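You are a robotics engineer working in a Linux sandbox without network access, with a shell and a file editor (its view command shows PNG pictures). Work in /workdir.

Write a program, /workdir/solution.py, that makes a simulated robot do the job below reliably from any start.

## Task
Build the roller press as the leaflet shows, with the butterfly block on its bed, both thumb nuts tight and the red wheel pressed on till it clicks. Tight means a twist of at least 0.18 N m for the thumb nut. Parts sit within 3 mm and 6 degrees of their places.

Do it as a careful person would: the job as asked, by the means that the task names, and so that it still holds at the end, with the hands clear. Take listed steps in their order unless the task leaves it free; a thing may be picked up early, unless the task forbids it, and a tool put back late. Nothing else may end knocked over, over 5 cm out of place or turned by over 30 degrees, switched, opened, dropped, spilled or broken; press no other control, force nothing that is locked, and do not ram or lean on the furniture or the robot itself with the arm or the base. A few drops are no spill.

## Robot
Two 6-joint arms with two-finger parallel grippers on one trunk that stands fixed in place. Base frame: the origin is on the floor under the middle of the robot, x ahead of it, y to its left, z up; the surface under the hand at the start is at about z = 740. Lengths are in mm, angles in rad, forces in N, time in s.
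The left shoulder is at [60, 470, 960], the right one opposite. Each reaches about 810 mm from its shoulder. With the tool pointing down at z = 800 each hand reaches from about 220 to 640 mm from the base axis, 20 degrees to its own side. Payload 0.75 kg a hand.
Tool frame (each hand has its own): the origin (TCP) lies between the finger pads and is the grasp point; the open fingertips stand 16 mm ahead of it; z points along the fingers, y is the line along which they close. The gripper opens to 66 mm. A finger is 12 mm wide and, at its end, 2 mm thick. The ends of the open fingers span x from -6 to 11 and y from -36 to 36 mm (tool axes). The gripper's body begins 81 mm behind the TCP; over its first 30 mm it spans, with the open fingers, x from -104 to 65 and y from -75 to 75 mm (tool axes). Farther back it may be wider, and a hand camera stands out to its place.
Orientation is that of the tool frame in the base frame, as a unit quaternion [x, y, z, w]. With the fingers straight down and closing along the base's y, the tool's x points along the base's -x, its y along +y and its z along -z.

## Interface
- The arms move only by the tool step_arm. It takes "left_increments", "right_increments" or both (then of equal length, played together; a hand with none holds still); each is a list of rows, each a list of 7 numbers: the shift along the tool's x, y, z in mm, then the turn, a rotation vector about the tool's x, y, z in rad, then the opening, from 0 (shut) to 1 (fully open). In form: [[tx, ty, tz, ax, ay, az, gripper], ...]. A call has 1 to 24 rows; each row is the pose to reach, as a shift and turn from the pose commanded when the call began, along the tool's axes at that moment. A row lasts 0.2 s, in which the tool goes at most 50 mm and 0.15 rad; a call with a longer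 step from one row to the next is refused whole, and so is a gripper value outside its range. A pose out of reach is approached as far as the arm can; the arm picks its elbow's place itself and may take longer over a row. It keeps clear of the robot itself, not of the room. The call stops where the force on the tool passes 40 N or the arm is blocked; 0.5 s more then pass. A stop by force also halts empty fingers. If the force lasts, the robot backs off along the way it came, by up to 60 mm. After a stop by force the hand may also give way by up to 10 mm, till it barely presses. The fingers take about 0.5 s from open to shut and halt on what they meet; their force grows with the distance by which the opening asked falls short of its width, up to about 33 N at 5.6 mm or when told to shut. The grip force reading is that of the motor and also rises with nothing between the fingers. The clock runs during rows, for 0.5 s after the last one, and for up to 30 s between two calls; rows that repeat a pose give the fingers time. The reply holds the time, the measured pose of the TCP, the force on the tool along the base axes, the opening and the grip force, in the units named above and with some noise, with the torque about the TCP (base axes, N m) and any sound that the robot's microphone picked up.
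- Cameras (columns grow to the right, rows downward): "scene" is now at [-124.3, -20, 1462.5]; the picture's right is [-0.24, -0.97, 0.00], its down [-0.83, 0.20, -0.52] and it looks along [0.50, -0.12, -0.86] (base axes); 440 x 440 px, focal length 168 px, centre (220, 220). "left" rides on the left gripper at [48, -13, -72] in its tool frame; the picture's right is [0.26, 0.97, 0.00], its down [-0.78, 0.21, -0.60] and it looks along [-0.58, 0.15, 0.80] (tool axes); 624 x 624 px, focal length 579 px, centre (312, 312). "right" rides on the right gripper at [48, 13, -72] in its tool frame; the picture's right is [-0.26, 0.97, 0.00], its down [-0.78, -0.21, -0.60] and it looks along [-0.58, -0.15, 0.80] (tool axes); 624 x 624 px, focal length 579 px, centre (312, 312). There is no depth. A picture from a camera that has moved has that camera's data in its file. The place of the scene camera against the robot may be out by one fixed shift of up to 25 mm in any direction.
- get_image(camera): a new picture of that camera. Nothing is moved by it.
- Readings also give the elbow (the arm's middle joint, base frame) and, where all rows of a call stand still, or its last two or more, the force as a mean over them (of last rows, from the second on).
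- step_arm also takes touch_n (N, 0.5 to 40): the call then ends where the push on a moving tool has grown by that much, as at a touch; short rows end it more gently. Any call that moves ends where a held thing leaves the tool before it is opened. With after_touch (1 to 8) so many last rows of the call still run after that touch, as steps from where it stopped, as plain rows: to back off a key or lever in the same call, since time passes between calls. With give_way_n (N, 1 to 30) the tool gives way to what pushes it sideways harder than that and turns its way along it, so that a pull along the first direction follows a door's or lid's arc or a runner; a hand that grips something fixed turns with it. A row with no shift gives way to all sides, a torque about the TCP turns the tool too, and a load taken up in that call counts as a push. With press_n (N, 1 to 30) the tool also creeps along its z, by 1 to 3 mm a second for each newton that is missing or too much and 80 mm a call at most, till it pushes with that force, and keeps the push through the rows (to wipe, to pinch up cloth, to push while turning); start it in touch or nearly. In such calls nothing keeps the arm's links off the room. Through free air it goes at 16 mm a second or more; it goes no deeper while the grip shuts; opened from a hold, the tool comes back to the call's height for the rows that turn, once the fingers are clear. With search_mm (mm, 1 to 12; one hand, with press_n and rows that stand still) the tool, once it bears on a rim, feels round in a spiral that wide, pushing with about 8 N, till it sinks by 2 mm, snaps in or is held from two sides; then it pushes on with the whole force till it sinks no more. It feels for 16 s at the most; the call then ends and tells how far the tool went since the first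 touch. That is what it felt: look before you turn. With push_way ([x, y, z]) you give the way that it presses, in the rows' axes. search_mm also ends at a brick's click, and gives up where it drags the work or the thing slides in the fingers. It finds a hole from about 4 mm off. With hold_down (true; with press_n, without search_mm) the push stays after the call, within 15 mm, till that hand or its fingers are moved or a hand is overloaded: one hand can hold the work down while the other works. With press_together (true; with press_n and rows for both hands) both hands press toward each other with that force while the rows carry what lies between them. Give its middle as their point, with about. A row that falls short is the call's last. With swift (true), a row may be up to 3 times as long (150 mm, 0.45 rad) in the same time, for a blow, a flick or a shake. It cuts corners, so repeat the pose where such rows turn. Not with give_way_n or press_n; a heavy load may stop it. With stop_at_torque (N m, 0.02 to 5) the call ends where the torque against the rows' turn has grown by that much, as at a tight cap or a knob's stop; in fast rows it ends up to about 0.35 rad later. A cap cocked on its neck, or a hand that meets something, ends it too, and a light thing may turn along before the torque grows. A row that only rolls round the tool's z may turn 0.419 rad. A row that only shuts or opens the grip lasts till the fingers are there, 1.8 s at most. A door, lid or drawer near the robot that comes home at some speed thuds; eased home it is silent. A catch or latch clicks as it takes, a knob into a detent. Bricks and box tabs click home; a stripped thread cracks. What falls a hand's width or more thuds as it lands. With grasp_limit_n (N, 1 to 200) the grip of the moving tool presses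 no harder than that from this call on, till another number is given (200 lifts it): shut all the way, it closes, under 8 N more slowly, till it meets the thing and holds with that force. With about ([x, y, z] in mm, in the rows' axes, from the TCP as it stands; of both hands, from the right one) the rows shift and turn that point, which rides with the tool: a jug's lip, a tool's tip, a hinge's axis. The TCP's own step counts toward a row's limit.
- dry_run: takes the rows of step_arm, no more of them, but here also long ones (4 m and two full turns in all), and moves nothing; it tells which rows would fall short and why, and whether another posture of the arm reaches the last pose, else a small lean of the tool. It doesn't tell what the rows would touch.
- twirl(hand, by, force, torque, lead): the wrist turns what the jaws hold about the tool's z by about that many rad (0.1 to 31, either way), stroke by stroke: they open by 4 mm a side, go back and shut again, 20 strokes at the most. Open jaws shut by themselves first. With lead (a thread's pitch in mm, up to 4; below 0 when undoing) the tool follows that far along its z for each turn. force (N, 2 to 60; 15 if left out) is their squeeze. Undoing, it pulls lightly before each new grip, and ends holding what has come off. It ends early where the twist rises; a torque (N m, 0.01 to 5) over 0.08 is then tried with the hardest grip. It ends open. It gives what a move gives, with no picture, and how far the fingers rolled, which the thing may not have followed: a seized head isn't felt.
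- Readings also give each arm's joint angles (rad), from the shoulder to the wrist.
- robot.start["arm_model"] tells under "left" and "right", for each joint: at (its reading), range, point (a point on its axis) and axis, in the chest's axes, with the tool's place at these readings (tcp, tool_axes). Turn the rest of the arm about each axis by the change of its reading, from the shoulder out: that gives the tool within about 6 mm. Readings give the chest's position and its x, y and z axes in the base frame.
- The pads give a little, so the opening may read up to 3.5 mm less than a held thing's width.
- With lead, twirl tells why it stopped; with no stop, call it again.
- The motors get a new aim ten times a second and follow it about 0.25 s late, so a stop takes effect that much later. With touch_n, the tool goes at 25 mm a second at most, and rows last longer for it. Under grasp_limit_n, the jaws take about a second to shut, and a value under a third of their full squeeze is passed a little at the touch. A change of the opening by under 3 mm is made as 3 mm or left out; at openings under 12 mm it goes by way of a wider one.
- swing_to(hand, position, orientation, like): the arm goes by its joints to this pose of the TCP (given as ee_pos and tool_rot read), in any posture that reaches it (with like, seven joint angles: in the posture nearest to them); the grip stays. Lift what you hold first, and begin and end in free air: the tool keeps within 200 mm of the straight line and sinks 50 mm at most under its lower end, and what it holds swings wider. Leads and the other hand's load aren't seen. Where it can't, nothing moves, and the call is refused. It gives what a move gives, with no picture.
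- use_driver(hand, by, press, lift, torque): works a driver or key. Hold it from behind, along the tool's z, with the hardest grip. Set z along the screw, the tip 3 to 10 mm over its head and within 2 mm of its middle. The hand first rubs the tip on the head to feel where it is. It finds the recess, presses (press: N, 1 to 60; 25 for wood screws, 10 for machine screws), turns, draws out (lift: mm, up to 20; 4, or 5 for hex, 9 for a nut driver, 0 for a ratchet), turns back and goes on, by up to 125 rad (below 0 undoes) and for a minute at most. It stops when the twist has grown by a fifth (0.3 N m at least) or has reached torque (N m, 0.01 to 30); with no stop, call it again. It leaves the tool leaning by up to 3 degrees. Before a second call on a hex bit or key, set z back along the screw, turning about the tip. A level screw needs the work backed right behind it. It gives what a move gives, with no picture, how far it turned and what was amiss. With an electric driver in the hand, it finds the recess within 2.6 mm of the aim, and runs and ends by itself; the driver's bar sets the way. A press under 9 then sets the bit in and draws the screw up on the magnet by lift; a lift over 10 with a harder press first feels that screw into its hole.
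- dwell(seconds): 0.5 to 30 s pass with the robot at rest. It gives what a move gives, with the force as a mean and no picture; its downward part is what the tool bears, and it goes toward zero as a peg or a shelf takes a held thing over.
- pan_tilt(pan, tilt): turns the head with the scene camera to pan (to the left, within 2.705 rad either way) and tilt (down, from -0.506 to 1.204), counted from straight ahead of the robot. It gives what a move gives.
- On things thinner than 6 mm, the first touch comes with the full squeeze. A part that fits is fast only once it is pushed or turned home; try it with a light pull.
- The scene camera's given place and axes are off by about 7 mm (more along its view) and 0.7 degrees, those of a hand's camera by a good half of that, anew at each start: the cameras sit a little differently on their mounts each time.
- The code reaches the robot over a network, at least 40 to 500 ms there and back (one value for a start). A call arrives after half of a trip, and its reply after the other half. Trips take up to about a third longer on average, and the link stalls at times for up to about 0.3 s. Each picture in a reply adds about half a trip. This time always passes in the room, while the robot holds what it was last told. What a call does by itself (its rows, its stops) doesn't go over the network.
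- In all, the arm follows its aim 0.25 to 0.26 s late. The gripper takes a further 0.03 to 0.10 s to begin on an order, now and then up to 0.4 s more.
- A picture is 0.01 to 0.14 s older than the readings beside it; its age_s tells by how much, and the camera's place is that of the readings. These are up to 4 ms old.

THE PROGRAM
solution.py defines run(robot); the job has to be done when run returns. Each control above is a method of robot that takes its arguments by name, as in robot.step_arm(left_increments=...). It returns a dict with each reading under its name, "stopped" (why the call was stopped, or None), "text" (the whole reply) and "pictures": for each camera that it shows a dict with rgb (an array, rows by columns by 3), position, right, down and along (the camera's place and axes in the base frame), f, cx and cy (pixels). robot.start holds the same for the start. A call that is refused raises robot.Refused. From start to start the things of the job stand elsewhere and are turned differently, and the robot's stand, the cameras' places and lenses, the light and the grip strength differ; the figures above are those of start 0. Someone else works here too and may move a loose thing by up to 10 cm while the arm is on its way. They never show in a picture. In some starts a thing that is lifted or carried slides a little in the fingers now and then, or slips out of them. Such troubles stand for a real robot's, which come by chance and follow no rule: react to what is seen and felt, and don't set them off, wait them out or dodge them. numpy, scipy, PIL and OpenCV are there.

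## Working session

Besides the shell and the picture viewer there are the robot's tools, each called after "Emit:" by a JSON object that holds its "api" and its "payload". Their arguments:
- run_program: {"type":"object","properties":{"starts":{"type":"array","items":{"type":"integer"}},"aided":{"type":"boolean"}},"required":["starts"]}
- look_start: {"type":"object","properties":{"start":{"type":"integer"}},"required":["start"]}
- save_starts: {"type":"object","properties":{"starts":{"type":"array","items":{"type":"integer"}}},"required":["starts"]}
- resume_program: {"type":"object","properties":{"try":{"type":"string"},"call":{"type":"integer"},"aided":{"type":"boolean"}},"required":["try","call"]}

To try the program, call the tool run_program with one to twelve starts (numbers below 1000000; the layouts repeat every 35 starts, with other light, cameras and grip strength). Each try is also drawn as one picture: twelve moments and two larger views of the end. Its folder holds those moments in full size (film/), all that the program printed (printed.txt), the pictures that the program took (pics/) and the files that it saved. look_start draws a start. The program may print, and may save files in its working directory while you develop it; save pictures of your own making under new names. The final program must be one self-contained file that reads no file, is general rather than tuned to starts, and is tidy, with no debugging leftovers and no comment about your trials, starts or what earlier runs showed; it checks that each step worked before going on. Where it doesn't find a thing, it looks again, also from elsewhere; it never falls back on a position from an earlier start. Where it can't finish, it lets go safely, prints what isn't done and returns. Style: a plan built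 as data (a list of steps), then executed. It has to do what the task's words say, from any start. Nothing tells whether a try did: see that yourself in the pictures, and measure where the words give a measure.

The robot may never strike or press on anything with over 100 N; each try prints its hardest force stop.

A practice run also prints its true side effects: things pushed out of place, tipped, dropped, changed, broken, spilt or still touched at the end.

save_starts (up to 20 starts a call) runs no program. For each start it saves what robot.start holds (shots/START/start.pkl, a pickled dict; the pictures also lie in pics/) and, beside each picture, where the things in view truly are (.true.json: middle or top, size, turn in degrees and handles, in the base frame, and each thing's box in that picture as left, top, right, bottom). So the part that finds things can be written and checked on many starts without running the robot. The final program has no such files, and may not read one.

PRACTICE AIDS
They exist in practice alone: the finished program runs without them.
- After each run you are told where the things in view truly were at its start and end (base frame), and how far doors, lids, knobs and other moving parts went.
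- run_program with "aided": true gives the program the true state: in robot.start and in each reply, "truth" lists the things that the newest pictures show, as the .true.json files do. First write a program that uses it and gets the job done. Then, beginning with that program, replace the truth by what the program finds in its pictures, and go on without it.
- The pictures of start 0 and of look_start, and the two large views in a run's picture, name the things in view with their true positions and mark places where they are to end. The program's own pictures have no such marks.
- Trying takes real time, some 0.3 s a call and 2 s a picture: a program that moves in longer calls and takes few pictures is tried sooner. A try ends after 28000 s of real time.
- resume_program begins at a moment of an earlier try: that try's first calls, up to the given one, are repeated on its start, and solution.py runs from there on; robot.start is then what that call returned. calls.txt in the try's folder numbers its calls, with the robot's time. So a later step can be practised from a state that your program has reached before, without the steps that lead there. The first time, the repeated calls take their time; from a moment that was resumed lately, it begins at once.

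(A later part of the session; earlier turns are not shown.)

View /tmp/a.png

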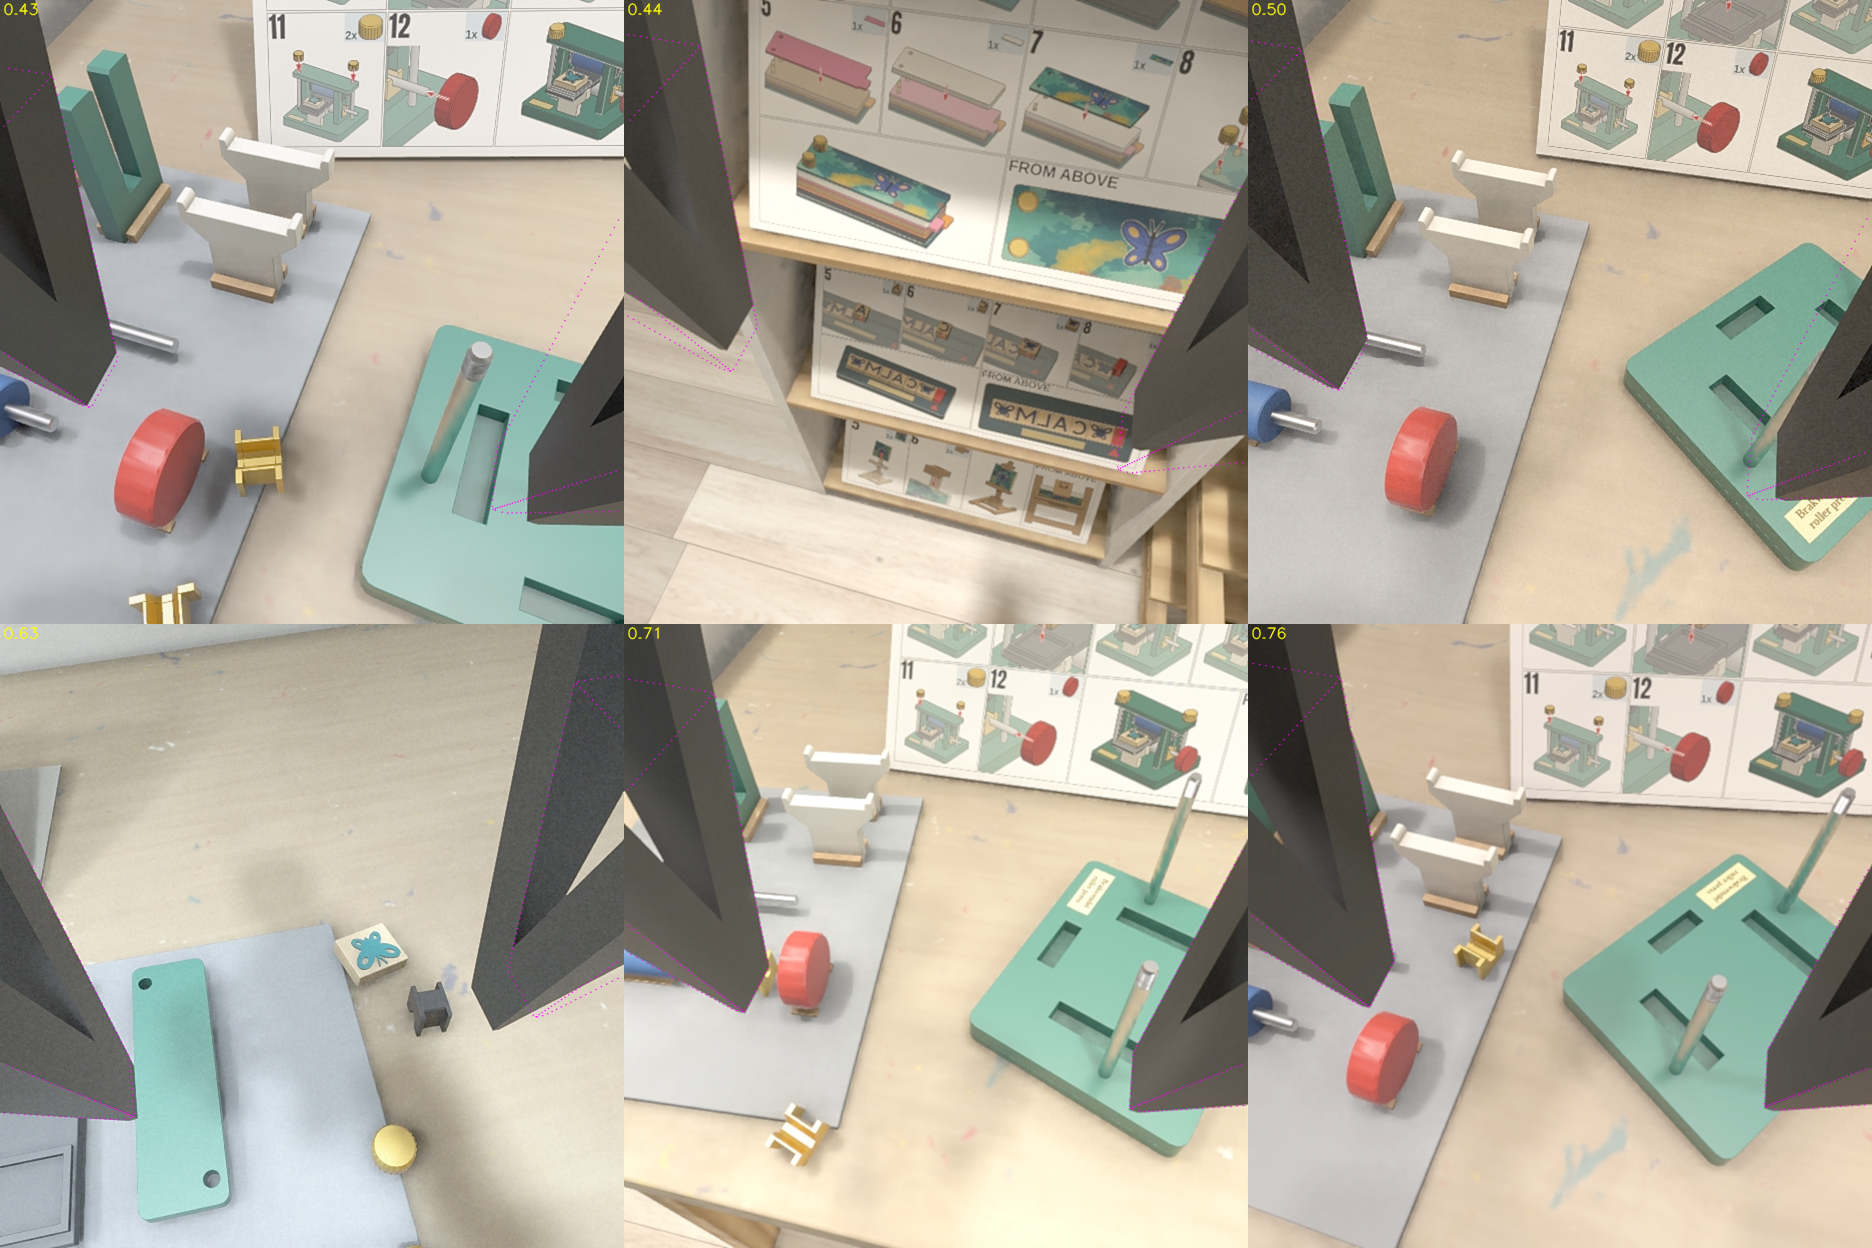

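```bash
cd /workdir && wc -l dev/*.py
```

```text
  189 dev/arm.py
   56 dev/belief.py
   43 dev/body.py
   14 dev/build.py
   28 dev/dv.py
   85 dev/geo.py
   22 dev/kin.py
  105 dev/parts.py
   30 dev/parts0.py
  109 dev/shape.py
   14 dev/sheet.py
  234 dev/sight.py
   14 dev/truth.py
  128 dev/vis0.py
  114 dev/world.py
   15 dev/x_joint.py
   43 dev/x_survey.py
 1243 total
```

```bash
cd /workdir/dev && cat geo.py belief.py arm.py body.py
```

```text
import cv2
import numpy as np
from scipy.spatial import ConvexHull
from scipy.spatial.transform import Rotation


def rot(axis, degrees):
    return Rotation.from_euler(axis, degrees, degrees=True).as_matrix()


def pose(p=(0, 0, 0), R=np.eye(3)):
    T = np.eye(4)
    T[:3, :3], T[:3, 3] = R, p
    return T


def inv(T):
    return np.linalg.inv(T)


def apply(T, points):
    return np.asarray(points, float) @ T[:3, :3].T + T[:3, 3]


def twist(v):
    return pose(v[:3], Rotation.from_rotvec(v[3:]).as_matrix())


def untwist(T):
    return np.r_[T[:3, 3], Rotation.from_matrix(T[:3, :3]).as_rotvec()]


def adjoint(T):
    """Carries a small twist from the frame T into the frame that T is given in."""
    A = np.zeros((6, 6))
    A[:3, :3] = A[3:, 3:] = T[:3, :3]
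    A[:3, 3:] = np.cross(T[:3, 3], T[:3, :3].T).T
    return A


def hinge(axis, angle, at=(0, 0, 0)):
    """Poses turned about a coordinate axis; the angle may be an array."""
    T = np.zeros(np.shape(angle) + (4, 4)) + pose(at)
    i, j = (axis + 1) % 3, (axis + 2) % 3
    T[..., i, i] = T[..., j, j] = np.cos(angle)
    T[..., j, i] = np.sin(angle)
    T[..., i, j] = -np.sin(angle)
    return T


def shifted(T, by):
    return pose(by) @ T


def between(A, B, share):
    step = untwist(inv(A) @ B)
    return A @ twist(step * share)


def unit(v):
    return np.asarray(v, float) / np.linalg.norm(v, axis=-1, keepdims=True)


def box(x0, x1, y0, y1, z0, z1):
    return np.array([(x, y, z) for x in (x0, x1) for y in (y0, y1) for z in (z0, z1)], float)


def prism(outline, axis, lo, hi):
    return np.vstack([np.insert(np.array(outline, float), axis, v, axis=1) for v in (lo, hi)])


def circle(r, a=0, b=0, n=24):
    t = np.arange(n) * 2 * np.pi / n
    return np.c_[a + r * np.cos(t), b + r * np.sin(t)]


def rounded(a, b, r):
    t = np.radians(np.arange(0, 91, 15))
    corner = np.c_[a - r + r * np.cos(t), b - r + r * np.sin(t)]
    return np.vstack([corner * s for s in ((1, 1), (-1, 1), (-1, -1), (1, -1))])


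def mirrored(pieces, axis):
    flip = np.where(np.arange(3) == axis, -1, 1)
    return list(pieces) + [p * flip for p in pieces]
from geo import *


class Belief:
    """The joint covariance of everything that the pictures help to measure (a Kalman filter)."""

    def __init__(self):
        self.cov = np.zeros((0, 0))
        self.unknowns = []

    def add(self, value, sigma):
        unknown = Unknown(value, slice(len(self.cov), len(self.cov) + len(sigma)))
        self.cov = np.pad(self.cov, (0, len(sigma)))
        self.unknowns.append(unknown)
        self.loosen(unknown, sigma)
        return unknown

    def loosen(self, unknown, sigma, keep=1.0):
        """Adds doubt; of the doubt so far, and its ties to the rest, the share keep remains."""
        self.cov[unknown.at] *= keep
        self.cov[:, unknown.at] *= keep
        sigma = np.asarray(sigma, float)
        self.cov[unknown.at, unknown.at] += np.diag(sigma ** 2) if sigma.ndim == 1 else sigma

    def rebase(self, unknown, J):
        """The unknown's error becomes J times the errors so far."""
        self.cov[unknown.at] = J @ self.cov
        self.cov[:, unknown.at] = self.cov @ J.T

    def measure(self, J, pull, information, floor):
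        """Takes in a least-squares fit of J's quantities; it is never trusted beyond floor."""
        PJ = self.cov @ J.T
        gain = PJ @ inv(np.eye(len(J)) + information @ (J @ PJ + np.diag(floor ** 2)))
        self.cov -= gain @ information @ PJ.T
        self.cov = (self.cov + self.cov.T) / 2
        step = gain @ pull
        for unknown in self.unknowns:
            unknown.correct(step[unknown.at])

    def impose(self, J, error, sigma):
        """Takes in that J's quantities are off by error, give or take sigma."""
        self.measure(J, error / sigma ** 2, np.diag(sigma ** -2), 0 * sigma)


class Unknown:
    """A pose or a list of numbers, with its rows in the covariance."""

    def __init__(self, value, at):
        self.value, self.at = value, at

    def correct(self, step):
        self.value = self.value @ twist(step) if self.value.ndim == 2 else self.value + step


def spread(mm, degrees):
    return np.r_[np.broadcast_to(mm, 3), np.radians(np.broadcast_to(degrees, 3))]
from belief import *

LINKS = ((2, (0, 0, 0)), (1, (0, 0, 0)), (1, (59.54, 0, 300)), (2, (0, 0, 300)), (1, (0, 0, 0)), (2, (0, 0, 199.8)))
LOWEST = np.array([-2.95, -1.75, 0.1, -2.95, 0.2, -2.95])
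HIGHEST = np.array([2.95, 1.2, 3.0, 2.95, 2.15, 2.95])
OPEN = 66.0
DOWN = np.diag([-1.0, 1.0, -1.0])


def chain(q):
    """The frames of the six joints, seen from the shoulder; the last is the tool's."""
    frames = [np.eye(4)]
    for (axis, at), angle in zip(LINKS, np.moveaxis(q, -1, 0)):
        frames.append(frames[-1] @ hinge(axis, angle, at))
    return frames[1:]


def unchain(T):
    """The joints for tool poses seen from the shoulder; nan where they are out of reach."""
    (side, _, upper), lower, hand = LINKS[2][1], LINKS[3][1][2], LINKS[5][1][2]
    x, y, z = np.moveaxis(T[..., :3, 3] - hand * T[..., :3, 2], -1, 0)
    span, crank = np.hypot(side, upper), np.arctan2(side, upper)
    cosine = (x * x + y * y + z * z - span ** 2 - lower ** 2) / (2 * span * lower)
    bend = np.arccos(np.where(abs(cosine) < 0.995, cosine, np.nan))
    waist = np.arctan2(y, x)
    rise = np.arctan2(np.hypot(x, y), z) - np.arctan2(lower * np.sin(bend), span + lower * np.cos(bend))
    M = hinge(1, -rise - bend) @ hinge(2, -waist) @ T
    return np.stack([waist, rise - crank, bend + crank, np.arctan2(M[..., 1, 2], M[..., 0, 2]),
                     np.arccos(np.clip(M[..., 2, 2], -1, 1)), np.arctan2(M[..., 2, 1], -M[..., 2, 0])], axis=-1)


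def weight_torque(q):
    """About how hard the arm's weight turns each joint, in N m."""
    f = np.stack(chain(q), axis=-3)
    at, axes = f[..., :3, 3], f[..., np.arange(6), :3, [axis for axis, _ in LINKS]]
    axes = np.moveaxis(axes, 0, -2)
    elbow, wrist, hand = at[..., 2:3, :], at[..., 3:4, :], at[..., 5:, :] - 120 * f[..., 5:, :3, 2]
    joint = np.arange(6)[:, None]
    lever = 0.8 * (elbow / 2 - at) * (joint < 2) + 0.8 * ((elbow + wrist) / 2 - at) * (joint < 3) + 0.9 * (hand - at)
    return 0.00981 * (lever[..., 0] * axes[..., 1] - lever[..., 1] * axes[..., 0])


def frame_of(picture):
    axes = np.c_[picture["right"], picture["down"], picture["along"]]
    return pose(picture["position"], Rotation.from_matrix(axes).as_matrix())


class Arm:
    """One arm: its readings, what the pictures have taught about it, and its motors' aim."""

    def __init__(self, name, belief, start):
        self.name, self.belief = name, belief
        self.signs = np.where(np.array([1, 0, 0, 1, 0, 1]) & (name == "left"), -1, 1)
        self.shoulder = pose(np.round(np.add(start["chest position"], start["arm_model"][name]["point"][1])))
        self.mount = belief.add(self.shoulder, spread(2, 0.3))
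        self.offsets = belief.add(np.zeros(6), np.radians([1.6] * 6))
        self.sag = belief.add(np.zeros(6), [0, 0.001, 0.002, 0.004, 0.004, 0])
        self.slack = belief.add(np.eye(4), self.SLACK)
        self.q = None
        self.read(start)
        lens = inv(self.shoulder @ chain(self.q)[-1]) @ frame_of(start["pictures"][name])
        self.lens = belief.add(lens, spread(3, 0.45))
        self.aim, self.way = self.q.copy(), np.zeros(6)
        self.trim = np.zeros((3, 6))
        self.opening = OPEN

    SLACK = spread(0.35, 0.08)

    def read(self, reply):
        """Joint angles from all that a reply tells: the places are finer than the angles."""
        q = np.delete(reply[self.name + "_joint angles"], 2) * self.signs
        f = [self.shoulder @ frame for frame in chain(q)]
        J = self._screws(f)
        rows = [np.eye(6) / 0.0006]
        errors = [np.zeros(6)]
        for key, link, moving in (("_ee_pos", 5, 6), ("_elbow", 2, 2)):
            rows.append((adjoint(pose(-f[link][:3, 3])) @ J)[:3] * (np.arange(6) < moving) / 0.12)
            errors.append((reply[self.name + key] - f[link][:3, 3]) / 0.12)
        q = q + np.linalg.lstsq(np.vstack(rows), np.hstack(errors), rcond=None)[0]
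        if self.q is not None:
            keep = np.exp(-0.05 - np.linalg.norm(q - self.q) / 0.6)
            self.belief.loosen(self.slack, self.SLACK * np.sqrt(1 - keep ** 2), keep)
            self.slack.value = twist(untwist(self.slack.value) * keep)
        self.q = q
        self.width = reply[self.name + "_gripper_width"]
        self.force = np.array(reply[self.name + "_ft_force"])

    @staticmethod
    def _screws(frames):
        return np.array([adjoint(frame)[:, 3 + axis] for frame, (axis, _) in zip(frames, LINKS)]).T

    def frames(self, q):
        """Where the joints truly are at these readings."""
        true = q + self.offsets.value + self.sag.value * weight_torque(q)
        return [self.mount.value @ frame for frame in chain(true)]

    def tool(self, q=None):
        return self.frames(self.q if q is None else q)[-1] @ self.slack.value

    def camera(self, q=None):
        return self.tool(q) @ self.lens.value

    def joints(self, T):
        """The readings at which the tool truly has these poses; nan where it cannot."""
        q = unchain(inv(self.mount.value) @ T @ inv(self.slack.value)) - self.offsets.value
        q = q - self.sag.value * weight_torque(q - self.sag.value * weight_torque(q))
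        return np.where(((q > LOWEST) & (q < HIGHEST)).all(-1, keepdims=True), q, np.nan)

    def pose(self):
        return self.tool()

    def doubt(self, q=None):
        """How the tool moves with each unknown."""
        q = self.q if q is None else q
        J = np.zeros((6, len(self.belief.cov)))
        J[:, self.mount.at] = adjoint(self.mount.value)
        J[:, self.offsets.at] = self._screws(self.frames(q))
        J[:, self.sag.at] = J[:, self.offsets.at] * weight_torque(q)
        J[:, self.slack.at] = adjoint(self.tool(q))
        return J

    def camera_doubt(self, q):
        J = self.doubt(q)
        J[:, self.lens.at] = adjoint(self.camera(q))
        return J

    def lead(self, q, way):
        """How far the aim must lie beyond the readings for each joint to creep this way."""
        load = weight_torque(q)[1]
        droop = np.array([0, 1 + 2.4 * load, 8, 0, 1.5, 0])
        friction = np.array([3, 4.5 + 1.2 * abs(load), 7, 3, 5, 3])
        return (way * friction - droop) / 1000 + self.trim[way.astype(int) + 1, np.arange(6)]

    def aims(self, path):
        """The aims that bring the readings along a path of joint angles, despite friction."""
        last, aim, way, aims = self.q, self.aim, self.way, []
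        for q in path:
            moves = abs(q - last) > 0.0002
            way = np.where(moves, np.sign(q - last), way)
            aim = np.where(moves, q + self.lead(q, way), aim)
            last = np.where(moves, q, last)
            aims.append(aim)
        return aims, way

    def learn(self, before, goal):
        """Trims the leads by how the last move through free air came out."""
        asked = abs(goal - before) > 0.0002
        stuck = abs(self.q - before) < 0.0003
        change = self.aim - self.q - self.lead(self.q, self.way)
        change = np.where(stuck, change + 0.0006 * self.way, change)
        self.trim[self.way.astype(int) + 1, np.arange(6)] += np.where(asked, change.clip(-0.02, 0.02), 0)

    def rows(self, aims, opening):
        start = inv(chain(self.aim)[-1])
        return [[*map(float, untwist(start @ chain(aim)[-1])), opening / OPEN] for aim in aims]


class Head:
    """The scene camera, which is left as it stands."""

    name, q = "scene", None

    def __init__(self, belief, start):
        self.belief = belief
        self.lens = belief.add(frame_of(start["pictures"]["scene"]), spread(15, 0.8))

    def camera(self, q=None):
        return self.lens.value

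    def camera_doubt(self, q):
        J = np.zeros((6, len(self.belief.cov)))
        J[:, self.lens.at] = adjoint(self.lens.value)
        return J


def paced(path, speed):
    """Cuts a path of joint angles into rows that set off and arrive softly; speed is in mm a row."""
    path = np.array(path)
    fine = np.vstack([np.linspace(a, b, 12, endpoint=False) for a, b in zip(path, path[1:])] + [path[-1:]])
    T = chain(fine)[-1]
    shift = np.linalg.norm(np.diff(T[:, :3, 3], axis=0), axis=1)
    turn = Rotation.from_matrix(T[:-1, :3, :3].transpose(0, 2, 1) @ T[1:, :3, :3]).magnitude()
    run = np.r_[0, np.cumsum(np.maximum(shift, turn * 290) + 1e-9)]
    steps, room = [], run[-1]
    while room > 0:
        steps.append(min(speed, 1.5 + 0.9 * (run[-1] - room), 8 + room / 2))
        room -= steps[-1]
    at = np.cumsum(steps[::-1]) * run[-1] / sum(steps)
    return np.array([np.interp(at, run, column) for column in fine.T]).T
from arm import *


class Body:
    """Moves the arms and keeps their readings up to date."""

    def __init__(self, robot):
        self.robot, self.belief = robot, Belief()
        self.arms = [Arm(name, self.belief, robot.start) for name in ("left", "right")]
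        self.left, self.right = self.arms
        self.reply = robot.start

    def other(self, arm):
        return self.right if arm is self.left else self.left

    def note(self, reply):
        self.reply = reply
        for arm in self.arms:
            arm.read(reply)
        return reply

    def play(self, paths, **options):
        """Plays rows of joint angles for one arm or both. False if the robot stopped on the way."""
        count = max(len(path) for path in paths.values())
        plans = {arm: arm.aims(list(path) + [path[-1]] * (count - len(path))) for arm, path in paths.items()}
        for first in range(0, count, 24):
            rows = {arm.name + "_increments": arm.rows(aims[first:first + 24], arm.opening)
                    for arm, (aims, _) in plans.items()}
            reply = self.note(self.robot.step_arm(**rows, **options))
            for arm, (aims, way) in plans.items():
                arm.aim, arm.way = (arm.q.copy(), np.zeros(6)) if reply["stopped"] else (aims[:first + 24][-1], way)
            if reply["stopped"]:
                return False
        return True

    def travel(self, paths, speed=30.0):
        """Moves through free air along paths of joint angles."""
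        before = {arm: arm.q for arm in paths}
        if not self.play({arm: paced([arm.q, *path], speed) for arm, path in paths.items()}):
            return False
        for arm, path in paths.items():
            arm.learn(before[arm], path[-1])
        return True
```

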